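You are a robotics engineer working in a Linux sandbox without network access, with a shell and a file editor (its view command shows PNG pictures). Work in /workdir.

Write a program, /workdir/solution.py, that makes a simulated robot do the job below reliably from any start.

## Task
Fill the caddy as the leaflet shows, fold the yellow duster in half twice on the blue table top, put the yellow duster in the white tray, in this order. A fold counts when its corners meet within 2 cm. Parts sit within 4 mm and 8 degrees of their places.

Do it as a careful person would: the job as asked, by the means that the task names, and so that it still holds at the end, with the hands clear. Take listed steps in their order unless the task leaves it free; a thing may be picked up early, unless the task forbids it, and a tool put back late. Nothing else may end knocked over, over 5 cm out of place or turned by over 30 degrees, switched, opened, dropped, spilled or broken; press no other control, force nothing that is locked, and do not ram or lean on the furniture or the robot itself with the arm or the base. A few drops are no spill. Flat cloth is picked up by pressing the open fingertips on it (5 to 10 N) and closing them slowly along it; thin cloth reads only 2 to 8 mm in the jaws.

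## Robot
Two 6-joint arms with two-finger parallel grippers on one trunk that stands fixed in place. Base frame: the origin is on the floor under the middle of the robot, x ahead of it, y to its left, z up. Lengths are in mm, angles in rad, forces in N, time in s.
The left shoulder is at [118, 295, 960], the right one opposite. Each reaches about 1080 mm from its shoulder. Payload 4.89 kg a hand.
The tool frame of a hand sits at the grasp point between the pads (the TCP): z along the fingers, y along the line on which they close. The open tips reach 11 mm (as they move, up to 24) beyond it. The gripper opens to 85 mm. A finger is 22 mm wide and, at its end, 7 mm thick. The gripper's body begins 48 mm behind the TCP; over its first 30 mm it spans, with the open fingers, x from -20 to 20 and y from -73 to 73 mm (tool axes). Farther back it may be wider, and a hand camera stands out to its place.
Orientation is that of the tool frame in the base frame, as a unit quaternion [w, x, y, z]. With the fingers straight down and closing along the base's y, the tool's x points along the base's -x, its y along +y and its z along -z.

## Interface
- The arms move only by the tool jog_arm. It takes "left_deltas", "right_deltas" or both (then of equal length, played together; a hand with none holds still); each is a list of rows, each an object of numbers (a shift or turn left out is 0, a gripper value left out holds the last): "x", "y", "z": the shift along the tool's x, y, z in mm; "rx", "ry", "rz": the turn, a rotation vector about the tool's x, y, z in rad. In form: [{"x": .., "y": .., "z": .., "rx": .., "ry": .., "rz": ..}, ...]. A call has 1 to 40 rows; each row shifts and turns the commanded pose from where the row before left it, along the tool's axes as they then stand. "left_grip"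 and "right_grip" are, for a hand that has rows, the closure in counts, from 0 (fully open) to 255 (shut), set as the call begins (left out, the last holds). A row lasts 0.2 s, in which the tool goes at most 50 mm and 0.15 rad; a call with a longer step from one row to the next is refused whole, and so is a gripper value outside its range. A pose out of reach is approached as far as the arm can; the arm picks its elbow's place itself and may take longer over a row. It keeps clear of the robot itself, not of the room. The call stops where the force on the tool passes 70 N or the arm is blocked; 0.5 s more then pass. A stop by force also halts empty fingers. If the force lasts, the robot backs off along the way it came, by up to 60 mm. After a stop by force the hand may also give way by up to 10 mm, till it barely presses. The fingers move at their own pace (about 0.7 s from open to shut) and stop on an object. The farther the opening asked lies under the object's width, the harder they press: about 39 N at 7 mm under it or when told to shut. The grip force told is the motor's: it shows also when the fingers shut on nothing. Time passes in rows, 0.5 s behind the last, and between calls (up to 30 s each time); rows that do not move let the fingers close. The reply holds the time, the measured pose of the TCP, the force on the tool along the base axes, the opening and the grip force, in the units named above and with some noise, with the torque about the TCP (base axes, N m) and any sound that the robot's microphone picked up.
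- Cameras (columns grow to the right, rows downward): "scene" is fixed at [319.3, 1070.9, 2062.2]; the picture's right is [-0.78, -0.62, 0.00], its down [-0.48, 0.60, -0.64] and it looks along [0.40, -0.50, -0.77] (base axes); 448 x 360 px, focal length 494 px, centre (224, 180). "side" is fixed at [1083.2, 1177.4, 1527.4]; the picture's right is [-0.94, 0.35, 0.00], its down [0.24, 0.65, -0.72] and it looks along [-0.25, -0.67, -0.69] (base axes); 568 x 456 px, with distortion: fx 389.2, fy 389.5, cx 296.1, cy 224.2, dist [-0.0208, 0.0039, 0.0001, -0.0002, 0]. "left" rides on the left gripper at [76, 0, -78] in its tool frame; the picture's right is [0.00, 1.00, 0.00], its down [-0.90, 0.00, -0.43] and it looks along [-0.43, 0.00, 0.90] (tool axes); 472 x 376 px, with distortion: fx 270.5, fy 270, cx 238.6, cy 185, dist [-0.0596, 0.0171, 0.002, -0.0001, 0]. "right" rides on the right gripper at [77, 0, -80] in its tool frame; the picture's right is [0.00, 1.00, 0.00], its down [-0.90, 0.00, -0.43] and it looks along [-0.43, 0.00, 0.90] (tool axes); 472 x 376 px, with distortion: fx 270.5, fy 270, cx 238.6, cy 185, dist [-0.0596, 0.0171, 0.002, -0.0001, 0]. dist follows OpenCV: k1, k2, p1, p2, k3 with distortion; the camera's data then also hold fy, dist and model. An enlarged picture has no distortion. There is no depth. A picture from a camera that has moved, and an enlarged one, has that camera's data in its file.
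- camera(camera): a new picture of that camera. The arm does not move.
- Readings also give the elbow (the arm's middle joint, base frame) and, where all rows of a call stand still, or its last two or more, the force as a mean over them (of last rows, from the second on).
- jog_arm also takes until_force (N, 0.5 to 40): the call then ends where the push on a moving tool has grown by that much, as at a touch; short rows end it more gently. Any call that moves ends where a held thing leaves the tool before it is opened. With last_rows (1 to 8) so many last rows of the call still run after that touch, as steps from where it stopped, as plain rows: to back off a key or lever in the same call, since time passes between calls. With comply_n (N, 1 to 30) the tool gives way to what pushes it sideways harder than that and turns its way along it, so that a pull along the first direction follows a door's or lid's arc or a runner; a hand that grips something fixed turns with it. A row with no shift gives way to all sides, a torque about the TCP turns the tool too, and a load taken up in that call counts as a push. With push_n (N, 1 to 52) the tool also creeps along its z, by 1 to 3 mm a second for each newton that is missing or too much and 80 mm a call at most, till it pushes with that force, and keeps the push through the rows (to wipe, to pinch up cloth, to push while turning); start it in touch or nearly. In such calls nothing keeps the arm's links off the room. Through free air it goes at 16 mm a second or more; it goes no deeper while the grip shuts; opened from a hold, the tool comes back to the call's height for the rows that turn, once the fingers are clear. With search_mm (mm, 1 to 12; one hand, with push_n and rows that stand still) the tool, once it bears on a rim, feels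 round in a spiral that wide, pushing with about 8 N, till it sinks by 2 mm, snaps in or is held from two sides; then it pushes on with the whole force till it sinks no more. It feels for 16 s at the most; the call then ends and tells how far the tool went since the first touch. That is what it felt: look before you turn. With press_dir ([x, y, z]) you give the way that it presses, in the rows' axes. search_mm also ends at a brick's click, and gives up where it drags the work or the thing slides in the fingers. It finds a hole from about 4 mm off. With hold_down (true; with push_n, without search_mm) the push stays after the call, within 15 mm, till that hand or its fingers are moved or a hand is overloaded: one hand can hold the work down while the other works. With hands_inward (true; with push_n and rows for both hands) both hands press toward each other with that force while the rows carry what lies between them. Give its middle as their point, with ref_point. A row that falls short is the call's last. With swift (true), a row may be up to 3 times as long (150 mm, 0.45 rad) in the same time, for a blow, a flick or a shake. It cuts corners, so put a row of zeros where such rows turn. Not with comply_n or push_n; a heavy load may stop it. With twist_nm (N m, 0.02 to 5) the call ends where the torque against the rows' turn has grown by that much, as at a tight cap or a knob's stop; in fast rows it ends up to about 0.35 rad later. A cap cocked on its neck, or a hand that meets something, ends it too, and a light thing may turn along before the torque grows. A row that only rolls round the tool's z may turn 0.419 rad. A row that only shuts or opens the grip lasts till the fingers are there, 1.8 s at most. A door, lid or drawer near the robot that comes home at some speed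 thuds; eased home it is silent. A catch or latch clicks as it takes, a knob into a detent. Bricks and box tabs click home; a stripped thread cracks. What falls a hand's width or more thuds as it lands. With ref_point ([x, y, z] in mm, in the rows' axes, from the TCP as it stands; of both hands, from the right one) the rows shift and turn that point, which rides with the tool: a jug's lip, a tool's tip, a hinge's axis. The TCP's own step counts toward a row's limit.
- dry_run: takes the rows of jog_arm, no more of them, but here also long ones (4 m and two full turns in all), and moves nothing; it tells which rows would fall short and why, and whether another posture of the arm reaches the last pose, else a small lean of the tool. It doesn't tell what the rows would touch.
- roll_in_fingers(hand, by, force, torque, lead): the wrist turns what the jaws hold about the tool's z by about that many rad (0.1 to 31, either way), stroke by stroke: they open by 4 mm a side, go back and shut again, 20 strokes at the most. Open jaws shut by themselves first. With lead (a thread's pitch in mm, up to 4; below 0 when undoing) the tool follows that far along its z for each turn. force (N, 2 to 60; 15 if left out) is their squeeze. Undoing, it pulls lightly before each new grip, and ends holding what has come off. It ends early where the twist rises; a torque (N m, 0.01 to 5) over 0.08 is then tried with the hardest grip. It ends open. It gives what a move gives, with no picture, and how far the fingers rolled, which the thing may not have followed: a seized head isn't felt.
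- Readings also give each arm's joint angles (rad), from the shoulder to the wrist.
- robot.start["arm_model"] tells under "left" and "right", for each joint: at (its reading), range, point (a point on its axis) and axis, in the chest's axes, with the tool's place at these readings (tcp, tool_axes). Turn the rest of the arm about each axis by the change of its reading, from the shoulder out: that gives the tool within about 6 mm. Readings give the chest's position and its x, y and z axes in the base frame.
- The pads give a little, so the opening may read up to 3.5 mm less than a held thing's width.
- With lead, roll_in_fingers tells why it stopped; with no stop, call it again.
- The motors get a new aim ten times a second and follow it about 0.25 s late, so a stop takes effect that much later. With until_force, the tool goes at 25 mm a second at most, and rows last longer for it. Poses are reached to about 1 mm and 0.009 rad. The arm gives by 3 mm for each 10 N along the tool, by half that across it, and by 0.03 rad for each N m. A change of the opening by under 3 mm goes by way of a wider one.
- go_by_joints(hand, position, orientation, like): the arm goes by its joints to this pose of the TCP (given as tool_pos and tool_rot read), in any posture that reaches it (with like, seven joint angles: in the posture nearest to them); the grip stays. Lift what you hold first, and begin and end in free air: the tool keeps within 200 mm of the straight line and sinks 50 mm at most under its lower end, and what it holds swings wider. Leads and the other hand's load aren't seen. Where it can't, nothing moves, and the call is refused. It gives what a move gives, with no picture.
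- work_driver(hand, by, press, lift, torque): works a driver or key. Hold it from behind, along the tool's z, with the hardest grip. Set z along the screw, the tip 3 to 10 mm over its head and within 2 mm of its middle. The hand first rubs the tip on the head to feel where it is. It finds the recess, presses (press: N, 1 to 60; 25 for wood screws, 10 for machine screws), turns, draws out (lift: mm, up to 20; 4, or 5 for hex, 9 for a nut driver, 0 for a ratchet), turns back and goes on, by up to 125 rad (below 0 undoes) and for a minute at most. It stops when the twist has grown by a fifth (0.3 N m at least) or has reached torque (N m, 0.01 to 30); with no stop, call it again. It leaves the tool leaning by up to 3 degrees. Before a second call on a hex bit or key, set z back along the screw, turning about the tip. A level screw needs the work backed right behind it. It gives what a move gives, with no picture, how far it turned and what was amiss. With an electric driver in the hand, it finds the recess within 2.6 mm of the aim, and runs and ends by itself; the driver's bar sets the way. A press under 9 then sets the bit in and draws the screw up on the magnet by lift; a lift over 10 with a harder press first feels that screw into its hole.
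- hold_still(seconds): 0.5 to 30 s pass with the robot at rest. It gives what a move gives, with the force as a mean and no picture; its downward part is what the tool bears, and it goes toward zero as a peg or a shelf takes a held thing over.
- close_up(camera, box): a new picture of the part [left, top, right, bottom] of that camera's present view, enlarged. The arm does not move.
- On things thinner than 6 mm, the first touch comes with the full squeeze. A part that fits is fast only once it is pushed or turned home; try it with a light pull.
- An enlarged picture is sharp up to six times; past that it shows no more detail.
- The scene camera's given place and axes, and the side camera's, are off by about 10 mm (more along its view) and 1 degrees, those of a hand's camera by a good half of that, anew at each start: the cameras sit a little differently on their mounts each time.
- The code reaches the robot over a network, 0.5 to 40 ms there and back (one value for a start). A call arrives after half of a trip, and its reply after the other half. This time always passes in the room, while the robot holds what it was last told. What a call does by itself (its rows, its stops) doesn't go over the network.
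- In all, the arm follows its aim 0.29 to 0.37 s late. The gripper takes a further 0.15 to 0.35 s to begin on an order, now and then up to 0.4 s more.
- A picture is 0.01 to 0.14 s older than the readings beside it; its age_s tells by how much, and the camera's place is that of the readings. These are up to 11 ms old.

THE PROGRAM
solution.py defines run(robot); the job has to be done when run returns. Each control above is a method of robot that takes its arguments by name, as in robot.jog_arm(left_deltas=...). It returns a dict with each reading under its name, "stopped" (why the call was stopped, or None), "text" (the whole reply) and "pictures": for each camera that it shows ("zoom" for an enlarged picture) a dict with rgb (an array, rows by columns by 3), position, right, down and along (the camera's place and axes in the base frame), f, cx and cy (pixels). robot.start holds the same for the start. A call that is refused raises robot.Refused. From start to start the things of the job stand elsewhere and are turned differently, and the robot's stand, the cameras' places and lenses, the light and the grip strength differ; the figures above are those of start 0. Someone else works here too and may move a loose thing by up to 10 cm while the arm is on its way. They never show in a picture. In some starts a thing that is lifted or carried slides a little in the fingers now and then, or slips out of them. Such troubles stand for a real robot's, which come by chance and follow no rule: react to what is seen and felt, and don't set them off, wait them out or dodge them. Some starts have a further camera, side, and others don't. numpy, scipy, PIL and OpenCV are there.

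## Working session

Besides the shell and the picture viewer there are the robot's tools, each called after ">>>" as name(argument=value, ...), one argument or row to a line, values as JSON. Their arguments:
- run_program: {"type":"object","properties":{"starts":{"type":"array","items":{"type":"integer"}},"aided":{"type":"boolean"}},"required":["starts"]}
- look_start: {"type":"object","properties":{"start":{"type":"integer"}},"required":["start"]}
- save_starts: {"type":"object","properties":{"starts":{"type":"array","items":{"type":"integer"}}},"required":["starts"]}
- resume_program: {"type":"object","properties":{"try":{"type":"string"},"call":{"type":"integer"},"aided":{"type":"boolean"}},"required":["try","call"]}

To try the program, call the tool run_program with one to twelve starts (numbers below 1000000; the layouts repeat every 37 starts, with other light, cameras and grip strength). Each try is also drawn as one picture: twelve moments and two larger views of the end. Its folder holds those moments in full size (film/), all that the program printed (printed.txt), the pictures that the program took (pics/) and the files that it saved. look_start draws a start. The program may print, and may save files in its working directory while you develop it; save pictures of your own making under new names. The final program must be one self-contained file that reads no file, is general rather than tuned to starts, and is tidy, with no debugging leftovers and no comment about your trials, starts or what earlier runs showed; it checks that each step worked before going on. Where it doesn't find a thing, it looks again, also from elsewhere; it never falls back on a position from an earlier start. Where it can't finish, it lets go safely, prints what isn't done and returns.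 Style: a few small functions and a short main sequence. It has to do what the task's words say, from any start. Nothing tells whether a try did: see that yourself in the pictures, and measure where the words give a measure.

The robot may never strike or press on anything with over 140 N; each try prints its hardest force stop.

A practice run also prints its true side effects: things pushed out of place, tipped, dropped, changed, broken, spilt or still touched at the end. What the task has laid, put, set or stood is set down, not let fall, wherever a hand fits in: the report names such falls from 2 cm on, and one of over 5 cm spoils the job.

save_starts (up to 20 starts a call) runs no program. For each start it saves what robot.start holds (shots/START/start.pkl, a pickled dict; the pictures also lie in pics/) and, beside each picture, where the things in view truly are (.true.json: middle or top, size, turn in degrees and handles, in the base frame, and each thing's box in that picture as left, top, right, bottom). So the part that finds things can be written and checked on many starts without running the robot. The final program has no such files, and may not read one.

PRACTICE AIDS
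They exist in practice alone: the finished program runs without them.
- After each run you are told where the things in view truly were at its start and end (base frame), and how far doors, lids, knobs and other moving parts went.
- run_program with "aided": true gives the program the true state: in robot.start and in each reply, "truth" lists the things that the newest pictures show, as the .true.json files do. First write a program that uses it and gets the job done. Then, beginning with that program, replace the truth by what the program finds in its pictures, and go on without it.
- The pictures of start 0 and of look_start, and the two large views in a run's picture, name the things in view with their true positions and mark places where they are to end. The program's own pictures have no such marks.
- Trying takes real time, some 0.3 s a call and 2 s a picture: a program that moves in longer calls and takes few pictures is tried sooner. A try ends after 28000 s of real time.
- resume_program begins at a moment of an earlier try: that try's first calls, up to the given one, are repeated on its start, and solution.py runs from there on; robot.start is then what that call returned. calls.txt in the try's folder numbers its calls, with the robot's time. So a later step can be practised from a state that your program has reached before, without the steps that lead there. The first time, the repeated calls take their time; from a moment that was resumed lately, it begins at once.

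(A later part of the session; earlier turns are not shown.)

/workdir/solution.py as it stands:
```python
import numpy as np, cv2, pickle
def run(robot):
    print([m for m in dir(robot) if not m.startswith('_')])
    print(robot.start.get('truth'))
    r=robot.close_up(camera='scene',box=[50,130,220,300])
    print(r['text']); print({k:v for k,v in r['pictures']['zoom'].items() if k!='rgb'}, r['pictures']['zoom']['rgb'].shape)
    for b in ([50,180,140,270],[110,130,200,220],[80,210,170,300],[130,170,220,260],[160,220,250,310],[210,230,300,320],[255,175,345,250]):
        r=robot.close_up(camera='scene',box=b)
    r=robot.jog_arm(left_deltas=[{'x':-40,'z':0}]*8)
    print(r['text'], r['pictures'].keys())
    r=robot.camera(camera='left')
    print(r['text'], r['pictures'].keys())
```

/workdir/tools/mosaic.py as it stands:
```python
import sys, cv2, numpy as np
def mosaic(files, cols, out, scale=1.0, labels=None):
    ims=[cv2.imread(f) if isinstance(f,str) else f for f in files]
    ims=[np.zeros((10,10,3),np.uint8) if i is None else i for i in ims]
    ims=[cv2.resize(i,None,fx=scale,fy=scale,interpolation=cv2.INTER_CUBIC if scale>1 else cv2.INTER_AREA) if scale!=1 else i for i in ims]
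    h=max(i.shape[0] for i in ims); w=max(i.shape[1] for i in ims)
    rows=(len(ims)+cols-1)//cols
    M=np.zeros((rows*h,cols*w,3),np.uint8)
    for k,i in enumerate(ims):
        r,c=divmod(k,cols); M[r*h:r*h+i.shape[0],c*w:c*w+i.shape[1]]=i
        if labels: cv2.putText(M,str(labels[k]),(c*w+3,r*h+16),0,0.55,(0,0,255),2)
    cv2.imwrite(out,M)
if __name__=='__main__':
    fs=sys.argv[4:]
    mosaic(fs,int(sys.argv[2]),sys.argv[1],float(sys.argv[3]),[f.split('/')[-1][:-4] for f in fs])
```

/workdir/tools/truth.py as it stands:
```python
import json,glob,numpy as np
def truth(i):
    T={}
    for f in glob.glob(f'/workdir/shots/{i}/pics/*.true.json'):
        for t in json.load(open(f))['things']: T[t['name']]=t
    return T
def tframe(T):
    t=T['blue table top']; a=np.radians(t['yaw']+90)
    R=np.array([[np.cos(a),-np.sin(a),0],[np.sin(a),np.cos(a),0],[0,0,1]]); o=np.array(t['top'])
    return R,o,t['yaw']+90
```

View /workdir/view/a.png

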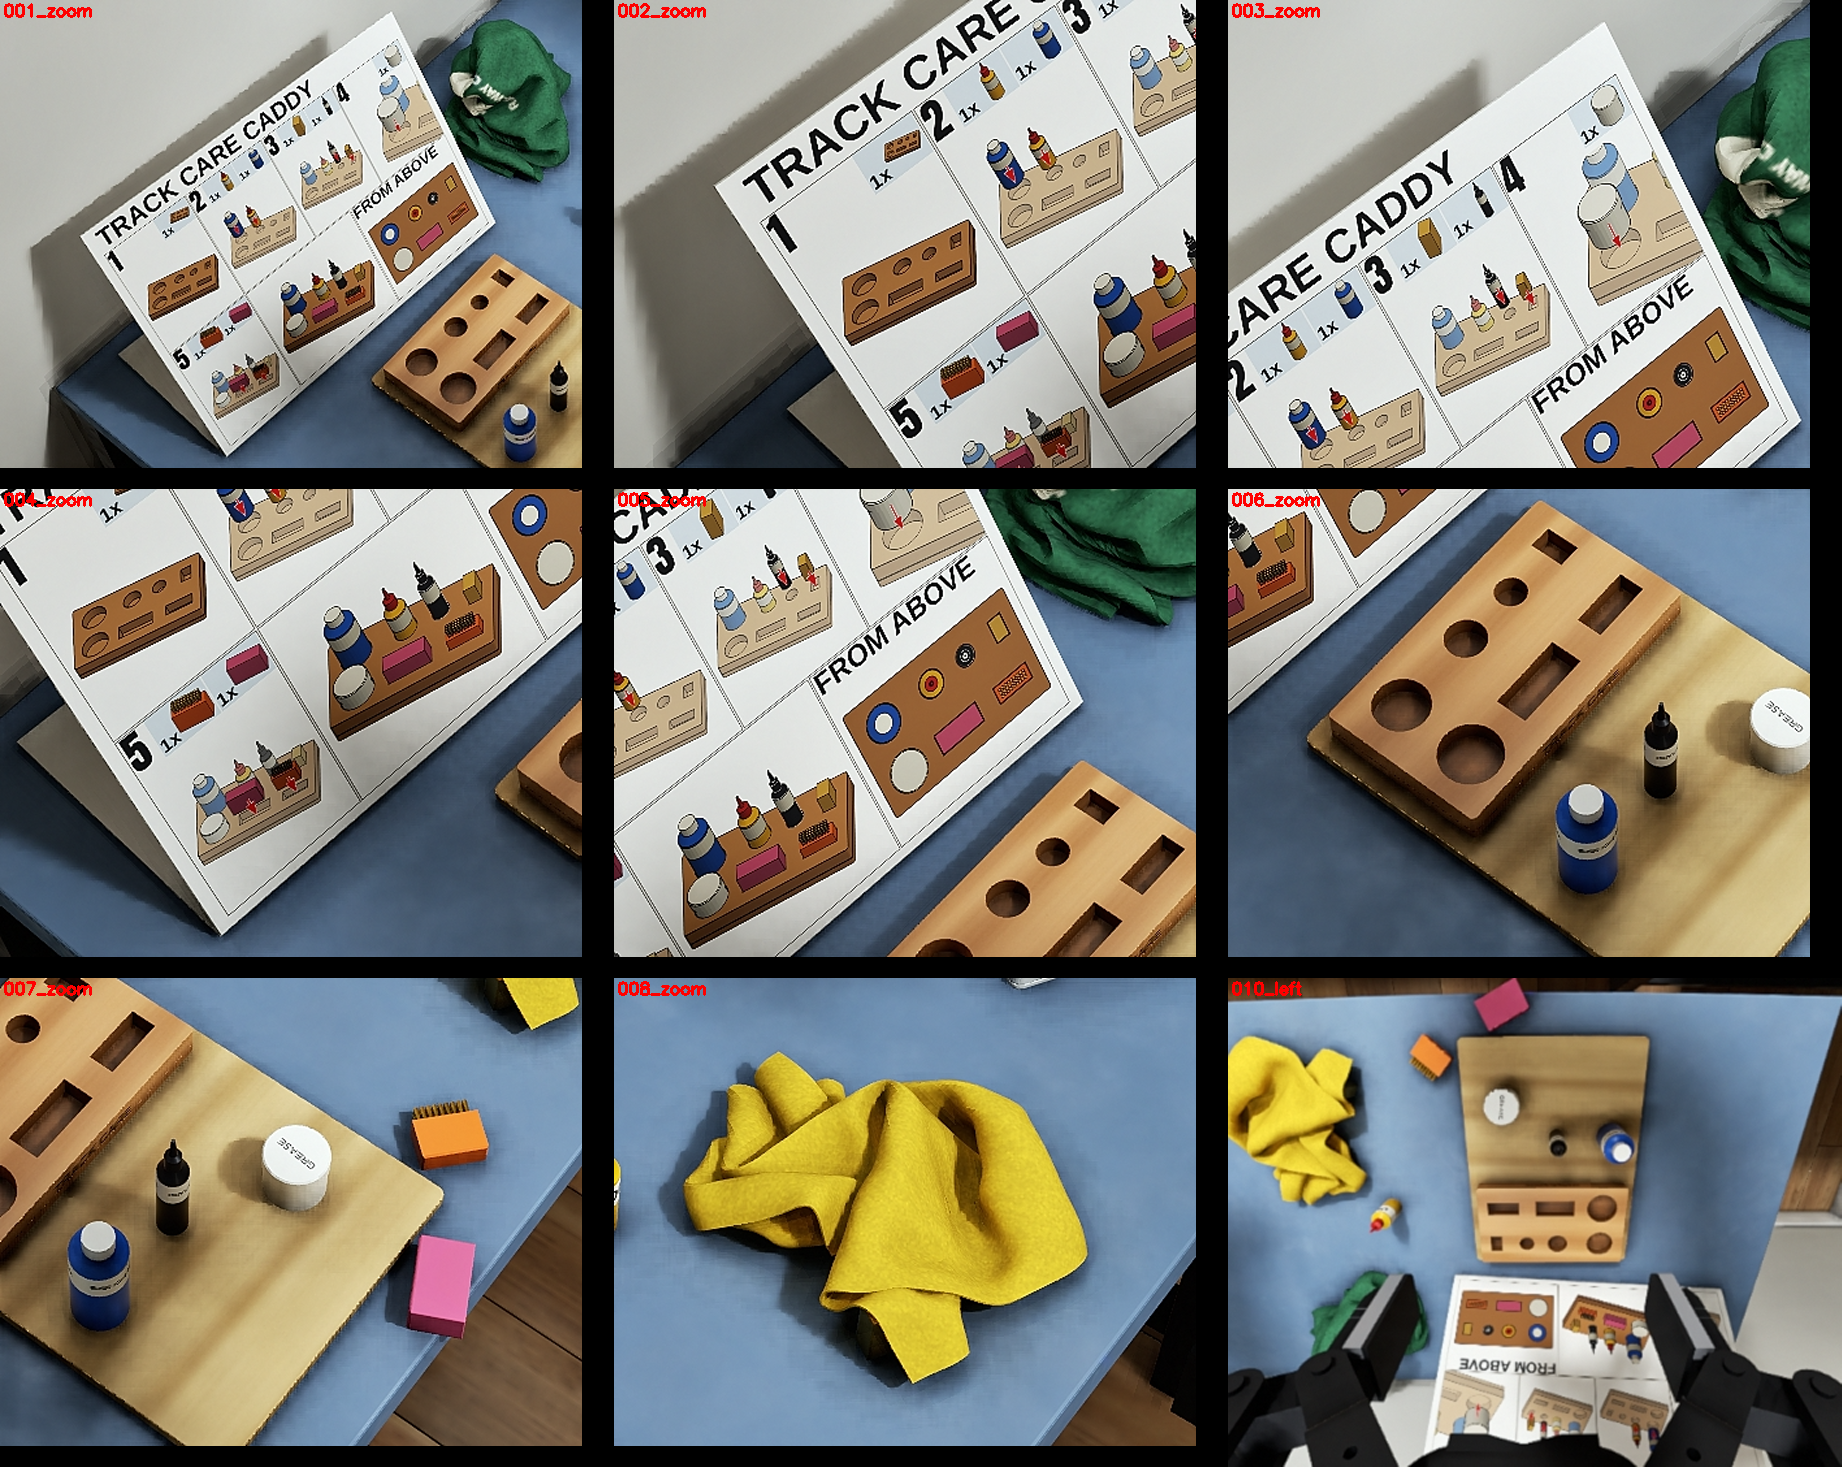

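```bash
cd /workdir
mkdir -p src; cat > src/base.py <<'E'
import numpy as np, cv2, pickle, time
from scipy.spatial.transform import Rotation as Rot

UP = np.array([0., 0., 1.])
DOWN = np.diag([-1., 1., -1.])

def unit(v):
    v = np.asarray(v, float)
    return v / np.linalg.norm(v, axis=-1, keepdims=True)

def turn(vec):
    return Rot.from_rotvec(vec).as_matrix()

def rz(a):
    return turn([0, 0, a])

def rotvec(R):
    return Rot.from_matrix(R).as_rotvec()

def down(yaw=0., lean=0., toward=0.):
    """yaw 0: camera on the -x side. lean: finger tips swing toward the heading."""
    return turn(lean * np.array([np.sin(toward), -np.cos(toward), 0])) @ rz(yaw) @ DOWN

class Bot:
    def __init__(s, robot):
        s.r = robot; s.last = dict(robot.start); s.n = 0
    def upd(s, rep):
        s.last.update(rep); s.n += 1
        if rep.get('stopped'): print('  stopped:', s.n, rep['stopped'])
        return rep
    def pose(s, h):
        w, x, y, z = s.last[h + '_tool_rot']
        return np.array(s.last[h + '_tool_pos'], float), Rot.from_quat([x, y, z, w]).as_matrix()
    def width(s, h): return s.last[h + '_grip_width']
    def force(s, h): return np.array(s.last[h + '_ft_force'])
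    def path(s, paths, step=40., rstep=0.12, grip=None, **kw):
        """paths: hand -> list of (p,R), equal length"""
        cur = {h: s.pose(h) for h in paths}; rows = {h: [] for h in paths}
        for k in range(len(next(iter(paths.values())))):
            n = 1
            for h in paths:
                p, R = paths[h][k]; R = cur[h][1] if R is None else R
                n = max(n, int(np.ceil(np.linalg.norm(p - cur[h][0]) / step)), int(np.ceil(np.linalg.norm(rotvec(cur[h][1].T @ R)) / rstep)))
            for h in paths:
                p, R = paths[h][k]; p = np.asarray(p, float); p0, R0 = cur[h]; R = R0 if R is None else R
                w = rotvec(R0.T @ R) / n
                for i in range(n):
                    d = (R0 @ turn(w * i)).T @ (p - p0) / n
                    rows[h].append(dict(zip(('x', 'y', 'z', 'rx', 'ry', 'rz'), map(float, [*d, *w]))))
                cur[h] = (p, R)
        N = len(next(iter(rows.values())))
        for i in range(0, N, 40):
            a = {h + '_deltas': rows[h][i:i + 40] for h in rows}
            if grip is not None and i == 0: a.update({h + '_grip': int(grip) for h in rows})
            rep = s.upd(s.r.jog_arm(**a, **kw))
            if rep.get('stopped'): break
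        return rep
    def go(s, h, p, R=None, **kw):
        return s.path({h: [(np.asarray(p, float), R)]}, **kw)
    def grip(s, hs, c, n=1, **kw):
        hs = [hs] if isinstance(hs, str) else hs
        a = {}
        for h in hs: a[h + '_deltas'] = [{}] * n if n > 1 else [{'x': 0}]; a[h + '_grip'] = int(c)
        return s.upd(s.r.jog_arm(**a, **kw))
    def cam(s, c):
        rep = s.r.camera(camera=c); s.n += 1
        if 'truth' in rep: s.last['truth'] = rep['truth']
        return rep['pictures'][c]
    def zoom(s, c, box):
        rep = s.r.close_up(camera=c, box=[float(b) for b in box]); s.n += 1
        if 'truth' in rep: s.last['truth'] = rep['truth']
        return rep['pictures']['zoom']
    def true(s, name):
        for t in s.last['truth']:
            if t['name'] == name: return t
    def zoom_at(s, c, p, size):
        v = s.r.start['pictures'].get(c) if c in ('scene', 'side') else None
        if v is None or 'position' not in v: v = s.cam(c)
        d = np.asarray(p) - v['position']; z = d @ v['along']
        u = v['cx'] + v['f'] * (d @ v['right']) / z; w = v['cy'] + v['f'] * (d @ v['down']) / z
        r = v['f'] * size / z / 2; H, W = v['rgb'].shape[:2]
        return s.zoom(c, [max(0, u - r), max(0, w - r), min(W, u + r), min(H, w + r)])
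E
cat > exp.py <<'E'
def run(robot):
    b=Bot(robot); t0=time.time()
    def rep(tag,h='left'):
        p,R=b.pose(h); print(tag,b.n,'t',b.last['time_s'],'real %.0f'%(time.time()-t0),p,np.round(rotvec(DOWN.T@R),3),'w',b.width(h),'F',b.force(h), (b.true('yellow duster') or {}).get('own_corners'))
    d=b.true('yellow duster'); print(d)
    c=np.array(d['own_corners'][1])
    rep('start')
    b.go('left',[720,100,1000],down(0)); rep('a')
    b.go('left',[720,100,1000],down(0)); rep('a2')
    b.cam('left')
    for g in (60,120,180,220,255,100):
        b.grip('left',g); rep('g%d'%g)
    ctr=np.array(d['centre'])
    b.go('left',[ctr[0],ctr[1],830],down(0)); rep('b')
    r=b.go('left',[ctr[0],ctr[1],740],down(0),until_force=4,step=5); rep('c'); print(r['text'])
    b.cam('left')
    b.grip('left',255); rep('d')
    b.cam('left')
    b.go('left',[ctr[0],ctr[1],1120],down(0),step=25); rep('e')
    b.zoom_at('scene',[ctr[0],ctr[1],950],500); rep('f')
    b.zoom_at('side',[ctr[0],ctr[1],950],500)
    b.cam('left')
E
cat > mk.sh <<'E'
#!/bin/bash
cd /workdir; cat "$@" > solution.py; python3 -m py_compile solution.py
E
chmod +x mk.sh; ./mk.sh src/base.py exp.py
```

```text
(no output)
```

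>>> run_program(
  starts=[13],
  aided=true,
)

```text
start 13: the program ran to its end; ended at 23 s after 18 calls; force stops 0; side effects: duster is still touched; picture: runs/005_start13/film.png
truly, at the start (base frame, mm): cleaner bottle middle [730.0, 492.0, 788.0], turned -90.0 degrees; oil bottle middle [682.0, 374.0, 788.0], turned -169.0 degrees; graphite tube middle [730.0, 425.0, 794.0], turned -90.0 degrees; wheel gauge middle [596.0, 338.0, 757.0], turned 139.0 degrees; grease pot middle [669.0, 163.0, 757.0], turned 154.0 degrees; abrasive block middle [640.0, 428.0, 765.0], turned -90.0 degrees; wheel brush middle [607.0, 228.0, 758.0], turned 99.0 degrees; yellow duster middle [721.0, 96.0, 759.0], its own corners [[765.0, 120.0, 741.0], [809.0, 53.0, 763.0], [647.0, 95.0, 741.0], [632.0, 181.0, 741.0]], 24% lying open; blue table top top [880.0, 150.0, 740.0], turned -90.0 degrees; white tray inside top [816.0, -235.0, 744.0], turned -65.0 degrees; small parts board middle [765.0, 420.0, 744.0], turned -90.0 degrees; track care caddy middle [848.0, 420.0, 760.0], turned -90.0 degrees
truly, at the end (base frame, mm): cleaner bottle middle [730.0, 492.0, 788.0], turned -90.0 degrees; oil bottle middle [682.0, 374.0, 788.0], turned -169.0 degrees; graphite tube middle [730.0, 425.0, 794.0], turned -90.0 degrees; wheel gauge middle [596.0, 338.0, 757.0], turned 139.0 degrees; grease pot middle [669.0, 163.0, 757.0], turned 154.0 degrees; abrasive block middle [640.0, 428.0, 765.0], turned -90.0 degrees; wheel brush middle [607.0, 228.0, 758.0], turned 99.0 degrees; yellow duster middle [723.0, 99.0, 1057.0], its own corners [[783.0, 164.0, 991.0], [783.0, 65.0, 1016.0], [676.0, 75.0, 931.0], [672.0, 150.0, 998.0]], 13% lying open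; blue table top top [880.0, 150.0, 740.0], turned -90.0 degrees; white tray inside top [816.0, -235.0, 744.0], turned -65.0 degrees
 7 t 8.9 real 8 [ 720.2  100.4 1000.2] [0. 0. 0.] w 11.1 F [ 0.1  0.5 -0.6] [[765.0, 120.0, 741.0], [809.0, 53.0, 763.0], [647.0, 95.0, 741.0], [632.0, 181.0, 741.0]]
g255 8 t 10.2 real 9 [ 720.2  100.4 1000.2] [0. 0. 0.] w 0.0 F [-1.5  0.6  0.3] [[765.0, 120.0, 741.0], [809.0, 53.0, 763.0], [647.0, 95.0, 741.0], [632.0, 181.0, 741.0]]
g100 9 t 11.6 real 11 [ 720.1  100.4 1000.2] [0. 0. 0.] w 51.2 F [-0.6 -0.3 -0.4] [[765.0, 120.0, 741.0], [809.0, 53.0, 763.0], [647.0, 95.0, 741.0], [632.0, 181.0, 741.0]]
b 10 t 13.3 real 13 [719.  98. 832.] [0. 0. 0.] w 51.2 F [ 0.5 -0.2  0.8] [[765.0, 120.0, 741.0], [809.0, 53.0, 763.0], [647.0, 95.0, 741.0], [632.0, 181.0, 741.0]]
  stopped: 11 stopped in row 16 (left hand): the force on the tool changed by as much as was asked; the commanded pose now lies on the row's line, as far along as the tool got
c 11 t 16.9 real 23 [722.7  93.3 768.5] [0.002 0.    0.   ] w 51.5 F [1.  0.3 1. ] [[766.0, 119.0, 741.0], [809.0, 52.0, 762.0], [641.0, 86.0, 741.0], [626.0, 170.0, 742.0]]
time_s: 16.9
left_tool_pos: [722.7, 93.3, 768.5]
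left_tool_rot: [0.0, 0.0, 1.0, -0.001]
left_ft_force: [1.0, 0.3, 1.0]
left_ft_torque: [-0.02, -0.03, -0.05]
left_grip_width: 51.5
left_gripper_force: 0.1
left_joint angles: [0.276, 0.831, 0.0, 1.388, 2.22, 1.571, 0.276]
left_elbow: [358.4, 325.9, 1245.4]
right_tool_pos: [473.9, -21.2, 1099.1]
right_tool_rot: [0.0, 0.0, 1.0, 0.0]
right_ft_force: [0.5, -0.9, 0.4]
right_ft_torque: [-0.01, 0.04, -0.01]
right_grip_width: 85.2
right_gripper_force: 0.1
right_joint angles: [0.532, 0.162, 0.0, 1.506, 1.67, 1.571, 0.532]
right_elbow: [116.9, -377.8, 1379.0]
left joints allow a turn about the tool's z of: [3.316, -2.793]
chest position: [-0.1, -0.1, 960.0]
chest axes: [[1.0, 0.0, 0.0], [0.0, 1.0, 0.0], [0.0, 0.0, 1.0]]
stopped in row 16 (left hand): the force on the tool changed by as much as was asked; the commanded pose now lies on the row's line, as far along as the tool got
d 13 t 19.0 real 35 [723.3  93.4 774. ] [ 0.004 -0.006  0.   ] w 7.0 F [-0.9  3.3 13.2] [[768.0, 118.0, 741.0], [797.0, 34.0, 762.0], [639.0, 83.0, 741.0], [622.0, 172.0, 741.0]]
e 15 t 22.5 real 56 [ 720.9   95.8 1115. ] [-0.004  0.002  0.   ] w 6.7 F [ 1.1  0.1 -0.4] [[782.0, 162.0, 989.0], [783.0, 66.0, 1016.0], [675.0, 74.0, 931.0], [673.0, 149.0, 997.0]]
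f 16 t 22.5 real 57 [ 720.9   95.8 1115. ] [-0.004  0.002  0.   ] w 6.7 F [ 1.1  0.1 -0.4] [[782.0, 162.0, 989.0], [783.0, 65.0, 1016.0], [675.0, 74.0, 931.0], [673.0, 149.0, 997.0]]
```

```bash
cd /workdir; d=$(ls -d runs/* | tail -1); cat $d/printed.txt; python3 tools/mosaic.py view/a.png 3 1.2 $(ls $d/pics/*.png | grep -v 000_)
```

```text
{'name': 'yellow duster', 'centre': [721.0, 96.0, 759.0], 'corners': [[632.0, 181.0, 741.0], [608.0, 48.0, 750.0], [809.0, 53.0, 763.0], [800.0, 155.0, 758.0]], 'top_z': 796.0, 'own_corners': [[765.0, 120.0, 741.0], [809.0, 53.0, 763.0], [647.0, 95.0, 741.0], [632.0, 181.0, 741.0]], 'lies_open': 0.24}
start 0 t 0.0 real 0 [ 531.6  435.1 1055.7] [0. 0. 0.] w 85.3 F [ 0.2  0.3 -0.1] [[765.0, 120.0, 741.0], [809.0, 53.0, 763.0], [647.0, 95.0, 741.0], [632.0, 181.0, 741.0]]
a 1 t 2.9 real 2 [721.1 100.5 998.7] [-0.002  0.002  0.   ] w 85.3 F [ 0.  -0.1  0.6] [[765.0, 120.0, 741.0], [809.0, 53.0, 763.0], [647.0, 95.0, 741.0], [632.0, 181.0, 741.0]]
a2 2 t 3.7 real 3 [ 720.2  100.4 1000.1] [0. 0. 0.] w 85.3 F [ 1.3  0.8 -0.1] [[765.0, 120.0, 741.0], [809.0, 53.0, 763.0], [647.0, 95.0, 741.0], [632.0, 181.0, 741.0]]
g60 4 t 5.0 real 5 [ 720.2  100.4 1000.2] [0. 0. 0.] w 65.2 F [ 0.9 -0.1  0.7] [[765.0, 120.0, 741.0], [809.0, 53.0, 763.0], [647.0, 95.0, 741.0], [632.0, 181.0, 741.0]]
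g120 5 t 6.2 real 6 [ 720.2  100.4 1000.2] [0. 0. 0.] w 45.0 F [-0.3  0.1  0.6] [[765.0, 120.0, 741.0], [809.0, 53.0, 763.0], [647.0, 95.0, 741.0], [632.0, 181.0, 741.0]]
g180 6 t 7.7 real 8 [ 720.2  100.4 1000.2] [0. 0. 0.] w 25.1 F [-0.1 -0.2  0.4] [[765.0, 120.0, 741.0], [809.0, 53.0, 763.0], [647.0, 95.0, 741.0], [632.0, 181.0, 741.0]]
g220 7 t 8.9 real 8 [ 720.2  100.4 1000.2] [0. 0. 0.] w 11.1 F [ 0.1  0.5 -0.6] [[765.0, 120.0, 741.0], [809.0, 53.0, 763.0], [647.0, 95.0, 741.0], [632.0, 181.0, 741.0]]
g255 8 t 10.2 real 9 [ 720.2  100.4 1000.2] [0. 0. 0.] w 0.0 F [-1.5  0.6  0.3] [[765.0, 120.0, 741.0], [809.0, 53.0, 763.0], [647.0, 95.0, 741.0], [632.0, 181.0, 741.0]]
g100 9 t 11.6 real 11 [ 720.1  100.4 1000.2] [0. 0. 0.] w 51.2 F [-0.6 -0.3 -0.4] [[765.0, 120.0, 741.0], [809.0, 53.0, 763.0], [647.0, 95.0, 741.0], [632.0, 181.0, 741.0]]
b 10 t 13.3 real 13 [719.  98. 832.] [0. 0. 0.] w 51.2 F [ 0.5 -0.2  0.8] [[765.0, 120.0, 741.0], [809.0, 53.0, 763.0], [647.0, 95.0, 741.0], [632.0, 181.0, 741.0]]
  stopped: 11 stopped in row 16 (left hand): the force on the tool changed by as much as was asked; the commanded pose now lies on the row's line, as far along as the tool got
c 11 t 16.9 real 23 [722.7  93.3 768.5] [0.002 0.    0.   ] w 51.5 F [1.  0.3 1. ] [[766.0, 119.0, 741.0], [809.0, 52.0, 762.0], [641.0, 86.0, 741.0], [626.0, 170.0, 742.0]]
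time_s: 16.9
left_tool_pos: [722.7, 93.3, 768.5]
left_tool_rot: [0.0, 0.0, 1.0, -0.001]
left_ft_force: [1.0, 0.3, 1.0]
left_ft_torque: [-0.02, -0.03, -0.05]
left_grip_width: 51.5
left_gripper_force: 0.1
left_joint angles: [0.276, 0.831, 0.0, 1.388, 2.22, 1.571, 0.276]
left_elbow: [358.4, 325.9, 1245.4]
right_tool_pos: [473.9, -21.2, 1099.1]
right_tool_rot: [0.0, 0.0, 1.0, 0.0]
right_ft_force: [0.5, -0.9, 0.4]
right_ft_torque: [-0.01, 0.04, -0.01]
right_grip_width: 85.2
right_gripper_force: 0.1
right_joint angles: [0.532, 0.162, 0.0, 1.506, 1.67, 1.571, 0.532]
right_elbow: [116.9, -377.8, 1379.0]
left joints allow a turn about the tool's z of: [3.316, -2.793]
chest position: [-0.1, -0.1, 960.0]
chest axes: [[1.0, 0.0, 0.0], [0.0, 1.0, 0.0], [0.0, 0.0, 1.0]]
stopped in row 16 (left hand): the force on the tool changed by as much as was asked; the commanded pose now lies on the row's line, as far along as the tool got
d 13 t 19.0 real 35 [723.3  93.4 774. ] [ 0.004 -0.006  0.   ] w 7.0 F [-0.9  3.3 13.2] [[768.0, 118.0, 741.0], [797.0, 34.0, 762.0], [639.0, 83.0, 741.0], [622.0, 172.0, 741.0]]
e 15 t 22.5 real 56 [ 720.9   95.8 1115. ] [-0.004  0.002  0.   ] w 6.7 F [ 1.1  0.1 -0.4] [[782.0, 162.0, 989.0], [783.0, 66.0, 1016.0], [675.0, 74.0, 931.0], [673.0, 149.0, 997.0]]
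f 16 t 22.5 real 57 [ 720.9   95.8 1115. ] [-0.004  0.002  0.   ] w 6.7 F [ 1.1  0.1 -0.4] [[782.0, 162.0, 989.0], [783.0, 65.0, 1016.0], [675.0, 74.0, 931.0], [673.0, 149.0, 997.0]]
```

View /workdir/view/a.png

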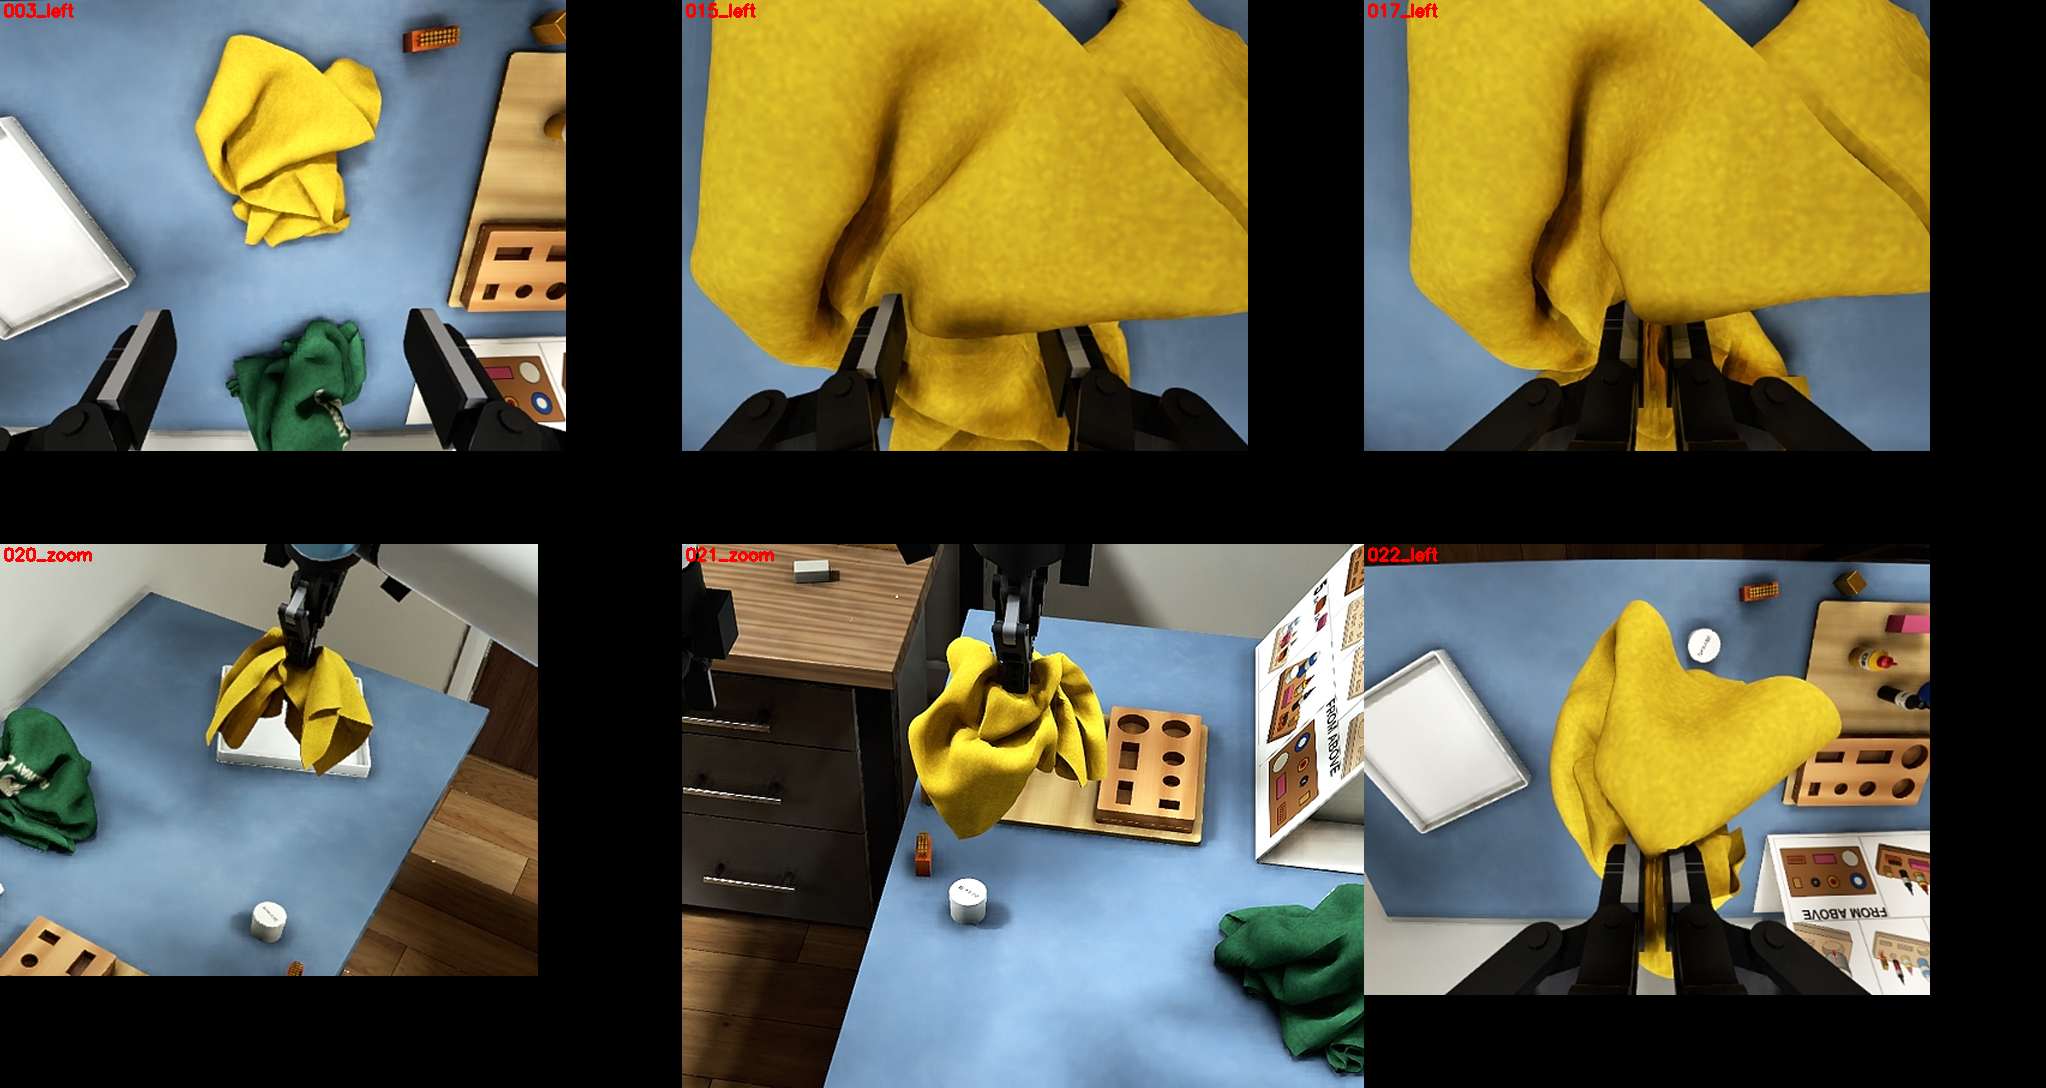

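```bash
cd /workdir; cat runs/005_start13/calls.txt | tr '\n' ';'
cat > exp.py <<'E'
LOG=open('log.txt','w')
def run(robot):
    b=Bot(robot); t0=time.time(); h='left'
    def rep(tag,h='left'):
        p,R=b.pose(h); print(tag,b.n,'t',b.last['time_s'],'real %.0f'%(time.time()-t0),p,'w',b.width(h),'F',b.force(h), (b.true('yellow duster') or {}).get('own_corners'),(b.true('yellow duster') or {}).get('lies_open'),file=LOG,flush=True)
    d=b.true('yellow duster')
    C=np.array(d['own_corners']); c=C[3]; ctr=np.array(d['centre'])
    u=unit((ctr-c)*[1,1,0]); g=c+u*18; yaw=np.arctan2(u[1],u[0])
    b.go(h,[g[0],g[1],900],down(yaw),grip=130); b.go(h,[g[0],g[1],800],down(yaw)); rep('a')
    b.cam(h)
    b.go(h,[g[0],g[1],770],down(yaw))
    b.go(h,[g[0],g[1],745],down(yaw),until_force=4,step=5); rep('c')
    b.grip(h,255,n=6,push_n=7); rep('d')
    b.cam(h)
    b.go(h,[720,60,1230],down(0),step=35); rep('e')
    b.zoom_at('scene',[720,60,1000],600); rep('f')
    if 'side' in robot.start['pictures']: b.zoom_at('side',[720,60,1000],600)
    b.cam(h)
    b.go(h,[850,-50,1180],down(0),step=35); rep('e')
    b.go(h,[800,-20,1000],down(0),step=25); rep('e')
    b.zoom_at('scene',[720,60,850],600); rep('f')
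    b.go(h,[590,180,790],down(0),step=25); rep('e')
    b.zoom_at('scene',[720,60,750],600); rep('f')
    b.grip(h,130); b.go(h,[620,100,1100],down(0)); b.cam(h); rep('g')
E
./mk.sh src/base.py exp.py
```

```text
1 2.9 s jog_arm;2 3.7 s jog_arm;3 3.7 s camera;4 5.0 s jog_arm;5 6.2 s jog_arm;6 7.7 s jog_arm;7 8.9 s jog_arm;8 10.2 s jog_arm;9 11.6 s jog_arm;10 13.3 s jog_arm;11 16.9 s jog_arm;12 16.9 s camera;13 19.0 s jog_arm;14 19.0 s camera;15 22.5 s jog_arm;16 22.5 s close_up;17 22.5 s close_up;18 22.5 s camera;
```

>>> run_program(
  starts=[34,3,14],
  aided=true,
)

```text
start 34: the program ran to its end; ended at 24 s after 19 calls; force stops 0; side effects: none; picture: runs/006_start34/film.png
truly, at the start (base frame, mm): cleaner bottle middle [730.0, 492.0, 788.0], turned -90.0 degrees; oil bottle middle [802.0, 193.0, 779.0], turned -23.0 degrees; graphite tube middle [730.0, 425.0, 794.0], turned -90.0 degrees; wheel gauge middle [738.0, 249.0, 757.0], turned -38.0 degrees; grease pot middle [746.0, 364.0, 766.0], turned 69.0 degrees; abrasive block middle [645.0, 411.0, 765.0], turned -15.0 degrees; wheel brush middle [676.0, 233.0, 758.0], turned 60.0 degrees; yellow duster middle [723.0, 95.0, 758.0], its own corners [[765.0, 120.0, 741.0], [810.0, 53.0, 763.0], [641.0, 91.0, 741.0], [654.0, 184.0, 741.0]], 23% lying open; blue table top top [880.0, 150.0, 740.0], turned -90.0 degrees; white tray inside top [803.0, -287.0, 744.0], turned -82.0 degrees; small parts board middle [765.0, 420.0, 744.0], turned -90.0 degrees; track care caddy middle [848.0, 420.0, 760.0], turned -90.0 degrees
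truly, at the end (base frame, mm): cleaner bottle middle [730.0, 492.0, 788.0], turned -90.0 degrees; oil bottle middle [802.0, 193.0, 779.0], turned -23.0 degrees; graphite tube middle [730.0, 425.0, 794.0], turned -90.0 degrees; wheel gauge middle [738.0, 249.0, 757.0], turned -38.0 degrees; grease pot middle [746.0, 364.0, 766.0], turned 69.0 degrees; abrasive block middle [645.0, 411.0, 765.0], turned -15.0 degrees; wheel brush middle [676.0, 233.0, 758.0], turned 60.0 degrees; yellow duster middle [737.0, 64.0, 757.0], its own corners [[772.0, -28.0, 744.0], [760.0, 80.0, 741.0], [791.0, 61.0, 748.0], [572.0, 192.0, 759.0]], 25% lying open; blue table top top [880.0, 150.0, 740.0], turned -90.0 degrees; white tray inside top [803.0, -287.0, 744.0], turned -82.0 degrees
  stopped: 5 stopped in row 4 (left hand): the force on the tool changed by as much as was asked; the commanded pose now lies on the row's line, as far along as the tool got

start 3: the program ran to its end; ended at 24 s after 19 calls; force stops 0; side effects: none; picture: runs/006_start3/film.png
truly, at the start (base frame, mm): cleaner bottle middle [803.0, 249.0, 779.0], turned 68.0 degrees; oil bottle middle [635.0, 267.0, 752.0], turned 179.0 degrees; graphite tube middle [730.0, 425.0, 794.0], turned -90.0 degrees; wheel gauge middle [623.0, 369.0, 766.0], turned -119.0 degrees; grease pot middle [740.0, 367.0, 766.0], turned 95.0 degrees; abrasive block middle [640.0, 428.0, 765.0], turned -90.0 degrees; wheel brush middle [687.0, 425.0, 767.0], turned -90.0 degrees; yellow duster middle [723.0, 95.0, 758.0], its own corners [[765.0, 120.0, 741.0], [810.0, 53.0, 763.0], [641.0, 91.0, 741.0], [654.0, 184.0, 741.0]], 23% lying open; blue table top top [880.0, 150.0, 740.0], turned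 -90.0 degrees; white tray inside top [815.0, -184.0, 744.0], turned -116.0 degrees; small parts board middle [765.0, 420.0, 744.0], turned -90.0 degrees; white tray middle [815.0, -184.0, 751.0], turned -116.0 degrees
truly, at the end (base frame, mm): cleaner bottle middle [803.0, 249.0, 779.0], turned 68.0 degrees; oil bottle middle [635.0, 267.0, 752.0], turned 179.0 degrees; graphite tube middle [730.0, 425.0, 794.0], turned -90.0 degrees; wheel gauge middle [623.0, 369.0, 766.0], turned -119.0 degrees; grease pot middle [740.0, 367.0, 766.0], turned 95.0 degrees; abrasive block middle [640.0, 428.0, 765.0], turned -90.0 degrees; wheel brush middle [687.0, 425.0, 767.0], turned -90.0 degrees; yellow duster middle [721.0, 70.0, 757.0], its own corners [[773.0, -63.0, 759.0], [653.0, 133.0, 742.0], [722.0, 30.0, 751.0], [600.0, 200.0, 747.0]], 24% lying open; blue table top top [880.0, 150.0, 740.0], turned -90.0 degrees; white tray inside top [815.0, -184.0, 744.0], turned -116.0 degrees; white tray middle [815.0, -184.0, 751.0], turned -116.0 degrees
  stopped: 5 stopped in row 4 (left hand): the force on the tool changed by as much as was asked; the commanded pose now lies on the row's line, as far along as the tool got

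start 14: the program ran to its end; ended at 28 s after 19 calls; force stops 0; side effects: none; picture: runs/006_start14/film.png
truly, at the start (base frame, mm): cleaner bottle middle [730.0, 492.0, 788.0], turned -90.0 degrees; oil bottle middle [760.0, 271.0, 752.0], turned 0.0 degrees; graphite tube middle [730.0, 425.0, 794.0], turned -90.0 degrees; wheel gauge middle [618.0, 274.0, 757.0], turned -64.0 degrees; grease pot middle [800.0, 209.0, 757.0], turned -57.0 degrees; abrasive block middle [711.0, 332.0, 765.0], turned -88.0 degrees; wheel brush middle [654.0, 362.0, 767.0], turned 69.0 degrees; yellow duster middle [723.0, 95.0, 758.0], its own corners [[765.0, 120.0, 741.0], [810.0, 53.0, 763.0], [641.0, 91.0, 741.0], [654.0, 184.0, 741.0]], 23% lying open; blue table top top [880.0, 150.0, 740.0], turned -90.0 degrees; white tray inside top [739.0, -254.0, 744.0], turned -93.0 degrees; white tray middle [739.0, -254.0, 751.0], turned -93.0 degrees; small parts board middle [765.0, 420.0, 744.0], turned -90.0 degrees
truly, at the end (base frame, mm): cleaner bottle middle [730.0, 492.0, 788.0], turned -90.0 degrees; oil bottle middle [760.0, 271.0, 752.0], turned 0.0 degrees; graphite tube middle [730.0, 425.0, 794.0], turned -90.0 degrees; wheel gauge middle [618.0, 274.0, 757.0], turned -64.0 degrees; grease pot middle [800.0, 209.0, 757.0], turned -57.0 degrees; abrasive block middle [711.0, 332.0, 765.0], turned -88.0 degrees; wheel brush middle [654.0, 362.0, 767.0], turned 69.0 degrees; yellow duster middle [721.0, 72.0, 754.0], its own corners [[724.0, 21.0, 749.0], [727.0, 74.0, 741.0], [787.0, 138.0, 753.0], [567.0, 182.0, 746.0]], 35% lying open; blue table top top [880.0, 150.0, 740.0], turned -90.0 degrees; white tray inside top [739.0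, -254.0, 744.0], turned -93.0 degrees; white tray middle [739.0, -254.0, 751.0], turned -93.0 degrees
  stopped: 5 stopped in row 4 (left hand): the force on the tool changed by as much as was asked; the commanded pose now lies on the row's line, as far along as the tool got
```

```bash
cd /workdir; for d in $(ls -d runs/* | tail -3); do echo $d; cat $d/log.txt; done; python3 tools/mosaic.py view/a.png 8 0.55 $(for d in $(ls -d runs/* | tail -3); do ls $d/pics/*.png | grep -v 000_; done)
```

```text
runs/006_start14
a 2 t 3.6 real 2 [666.5 168.7 801. ] w 42.5 F [0.6 0.3 1. ] [[765.0, 120.0, 741.0], [810.0, 53.0, 763.0], [641.0, 91.0, 741.0], [654.0, 184.0, 741.0]] 0.23
c 5 t 6.0 real 7 [666.4 168.6 764. ] w 42.5 F [ 0.5 -0.3  1.4] [[765.0, 120.0, 741.0], [810.0, 53.0, 763.0], [641.0, 91.0, 741.0], [656.0, 185.0, 742.0]] 0.24
d 6 t 12.7 real 24 [666.6 168.4 765.5] w 4.3 F [-0.7  0.4  7.3] [[765.0, 120.0, 741.0], [809.0, 53.0, 763.0], [641.0, 91.0, 741.0], [658.0, 182.0, 753.0]] 0.22
e 8 t 16.4 real 38 [ 719.5   59.4 1227. ] w 2.6 F [-0.8  0.1 -0.1] [[720.0, 34.0, 910.0], [731.0, 20.0, 787.0], [767.0, 43.0, 927.0], [704.0, 59.0, 1218.0]] 0.12
f 9 t 16.4 real 39 [ 719.5   59.4 1227. ] w 2.6 F [-0.8  0.1 -0.1] [[719.0, 37.0, 911.0], [734.0, 21.0, 787.0], [766.0, 41.0, 927.0], [704.0, 59.0, 1217.0]] 0.12
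e 12 t 17.4 real 44 [ 719.8   59.5 1226.4] w 2.6 F [-0.1  0.5 -0.3] [[712.0, 63.0, 911.0], [737.0, 32.0, 783.0], [764.0, 19.0, 931.0], [704.0, 60.0, 1217.0]] 0.12
e 13 t 20.4 real 55 [800.  -19.5 998.8] w 2.6 F [-0.1  0.2 -0.4] [[746.0, 6.0, 759.0], [744.0, 55.0, 741.0], [833.0, -32.0, 741.0], [785.0, -19.0, 989.0]] 0.18
f 14 t 20.4 real 56 [800.  -19.5 998.8] w 2.6 F [-0.1  0.2 -0.4] [[746.0, 6.0, 759.0], [744.0, 55.0, 741.0], [833.0, -32.0, 741.0], [785.0, -19.0, 989.0]] 0.18
e 15 t 24.1 real 70 [589.4 181.7 791.7] w 2.6 F [0.4 0.2 0. ] [[724.0, 21.0, 749.0], [727.0, 74.0, 741.0], [784.0, 138.0, 753.0], [574.0, 182.0, 782.0]] 0.33
f 16 t 24.1 real 70 [589.4 181.7 791.7] w 2.6 F [0.4 0.2 0. ] [[724.0, 21.0, 749.0], [727.0, 74.0, 741.0], [784.0, 138.0, 753.0], [574.0, 182.0, 782.0]] 0.33
g 19 t 28.0 real 79 [ 621.2   99.8 1101.3] w 41.3 F [0.1 0.7 0.6] [[724.0, 21.0, 749.0], [727.0, 74.0, 741.0], [787.0, 138.0, 753.0], [567.0, 182.0, 746.0]] 0.35
runs/006_start3
a 2 t 3.6 real 2 [665.3 171.8 798.5] w 42.1 F [0.1 0.  0.2] [[765.0, 120.0, 741.0], [810.0, 53.0, 763.0], [641.0, 91.0, 741.0], [654.0, 184.0, 741.0]] 0.23
c 5 t 5.9 real 7 [666.4 169.8 764. ] w 42.1 F [ 1.  -0.1  1.2] [[765.0, 120.0, 741.0], [810.0, 53.0, 763.0], [641.0, 91.0, 741.0], [656.0, 186.0, 742.0]] 0.23
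d 6 t 9.0 real 16 [667.6 169.4 765.6] w 1.4 F [-0.4 -1.6  8.4] [[765.0, 120.0, 741.0], [809.0, 53.0, 763.0], [641.0, 91.0, 741.0], [657.0, 193.0, 741.0]] 0.23
e 8 t 12.7 real 31 [ 721.2   63.  1225.4] w 0.5 F [-0.1  0.4 -0.9] [[660.0, 42.0, 909.0], [731.0, 101.0, 771.0], [739.0, 5.0, 910.0], [721.0, 83.0, 1207.0]] 0.14
f 9 t 12.7 real 32 [ 721.2   63.  1225.4] w 0.5 F [-0.1  0.4 -0.9] [[660.0, 41.0, 909.0], [730.0, 101.0, 771.0], [739.0, 8.0, 910.0], [721.0, 83.0, 1207.0]] 0.14
e 12 t 13.6 real 36 [ 723.4   60.  1222.4] w 0.5 F [ 0.  -0.2 -0.6] [[754.0, 1.0, 902.0], [693.0, 26.0, 772.0], [739.0, 29.0, 899.0], [723.0, 78.0, 1207.0]] 0.11
e 13 t 16.3 real 44 [ 796.2  -23.2 1004.9] w 0.5 F [ 0.6 -0.9  0.7] [[774.0, -67.0, 746.0], [670.0, 74.0, 743.0], [766.0, -10.0, 750.0], [796.0, -5.0, 989.0]] 0.22
f 14 t 16.3 real 45 [ 796.2  -23.2 1004.9] w 0.5 F [ 0.6 -0.9  0.7] [[774.0, -67.0, 746.0], [670.0, 74.0, 743.0], [766.0, -10.0, 750.0], [796.0, -5.0, 989.0]] 0.22
e 15 t 20.0 real 59 [595.  180.8 790.3] w 0.5 F [-0.1  0.1 -0.2] [[772.0, -62.0, 764.0], [653.0, 133.0, 743.0], [721.0, 30.0, 751.0], [591.0, 196.0, 763.0]] 0.23
f 16 t 20.0 real 60 [595.  180.8 790.3] w 0.5 F [-0.1  0.1 -0.2] [[771.0, -62.0, 764.0], [653.0, 133.0, 743.0], [721.0, 30.0, 751.0], [591.0, 196.0, 763.0]] 0.23
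g 19 t 24.0 real 67 [ 615.8   98.6 1099.9] w 41.8 F [ 0.1 -0.6 -0.2] [[773.0, -63.0, 759.0], [653.0, 133.0, 742.0], [722.0, 30.0, 751.0], [600.0, 200.0, 747.0]] 0.24
runs/006_start34
a 2 t 3.7 real 2 [665.9 169.9 797.7] w 40.9 F [ 0.3  0.3 -0.6] [[765.0, 120.0, 741.0], [810.0, 53.0, 763.0], [641.0, 91.0, 741.0], [654.0, 184.0, 741.0]] 0.23
c 5 t 6.0 real 8 [665.4 169.1 763.8] w 41.7 F [-0.2 -0.2  1.3] [[765.0, 120.0, 741.0], [810.0, 53.0, 763.0], [641.0, 91.0, 741.0], [655.0, 185.0, 742.0]] 0.24
d 6 t 9.4 real 16 [664.7 168.4 765.6] w 2.1 F [-0.4 -1.2  6.3] [[765.0, 120.0, 741.0], [809.0, 53.0, 763.0], [641.0, 91.0, 741.0], [655.0, 181.0, 754.0]] 0.22
e 8 t 13.1 real 30 [ 720.6   59.1 1224.8] w 2.1 F [ 0.  -0.2 -0.3] [[719.0, 21.0, 908.0], [793.0, 93.0, 784.0], [762.0, 81.0, 913.0], [706.0, 59.0, 1213.0]] 0.12
f 9 t 13.1 real 31 [ 720.6   59.1 1224.8] w 2.1 F [ 0.  -0.2 -0.3] [[719.0, 21.0, 908.0], [793.0, 93.0, 784.0], [762.0, 81.0, 913.0], [706.0, 59.0, 1213.0]] 0.12
e 12 t 14.0 real 35 [ 720.6   59.3 1224.5] w 2.1 F [-0.5  0.   0. ] [[711.0, 43.0, 907.0], [777.0, 32.0, 781.0], [778.0, 68.0, 916.0], [706.0, 59.0, 1213.0]] 0.12
e 13 t 16.8 real 45 [801.7 -19.3 997.5] w 2.1 F [ 0.   0.3 -0.4] [[777.0, -44.0, 741.0], [775.0, 71.0, 741.0], [811.0, 37.0, 755.0], [787.0, -19.0, 986.0]] 0.14
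f 14 t 16.8 real 46 [801.7 -19.3 997.5] w 2.1 F [ 0.   0.3 -0.4] [[777.0, -44.0, 741.0], [775.0, 71.0, 741.0], [811.0, 37.0, 755.0], [787.0, -19.0, 986.0]] 0.14
e 15 t 20.5 real 62 [589.1 178.7 791.6] w 2.1 F [ 0.  -0.1 -0.6] [[771.0, -27.0, 744.0], [760.0, 79.0, 741.0], [790.0, 61.0, 748.0], [575.0, 179.0, 780.0]] 0.24
f 16 t 20.5 real 63 [589.1 178.7 791.6] w 2.1 F [ 0.  -0.1 -0.6] [[771.0, -27.0, 744.0], [760.0, 79.0, 741.0], [790.0, 61.0, 748.0], [575.0, 179.0, 780.0]] 0.24
g 19 t 24.2 real 69 [ 619.9  103.3 1101.4] w 41.9 F [-0.5 -0.9  0. ] [[772.0, -28.0, 744.0], [760.0, 80.0, 741.0], [791.0, 61.0, 748.0], [572.0, 192.0, 759.0]] 0.25
```

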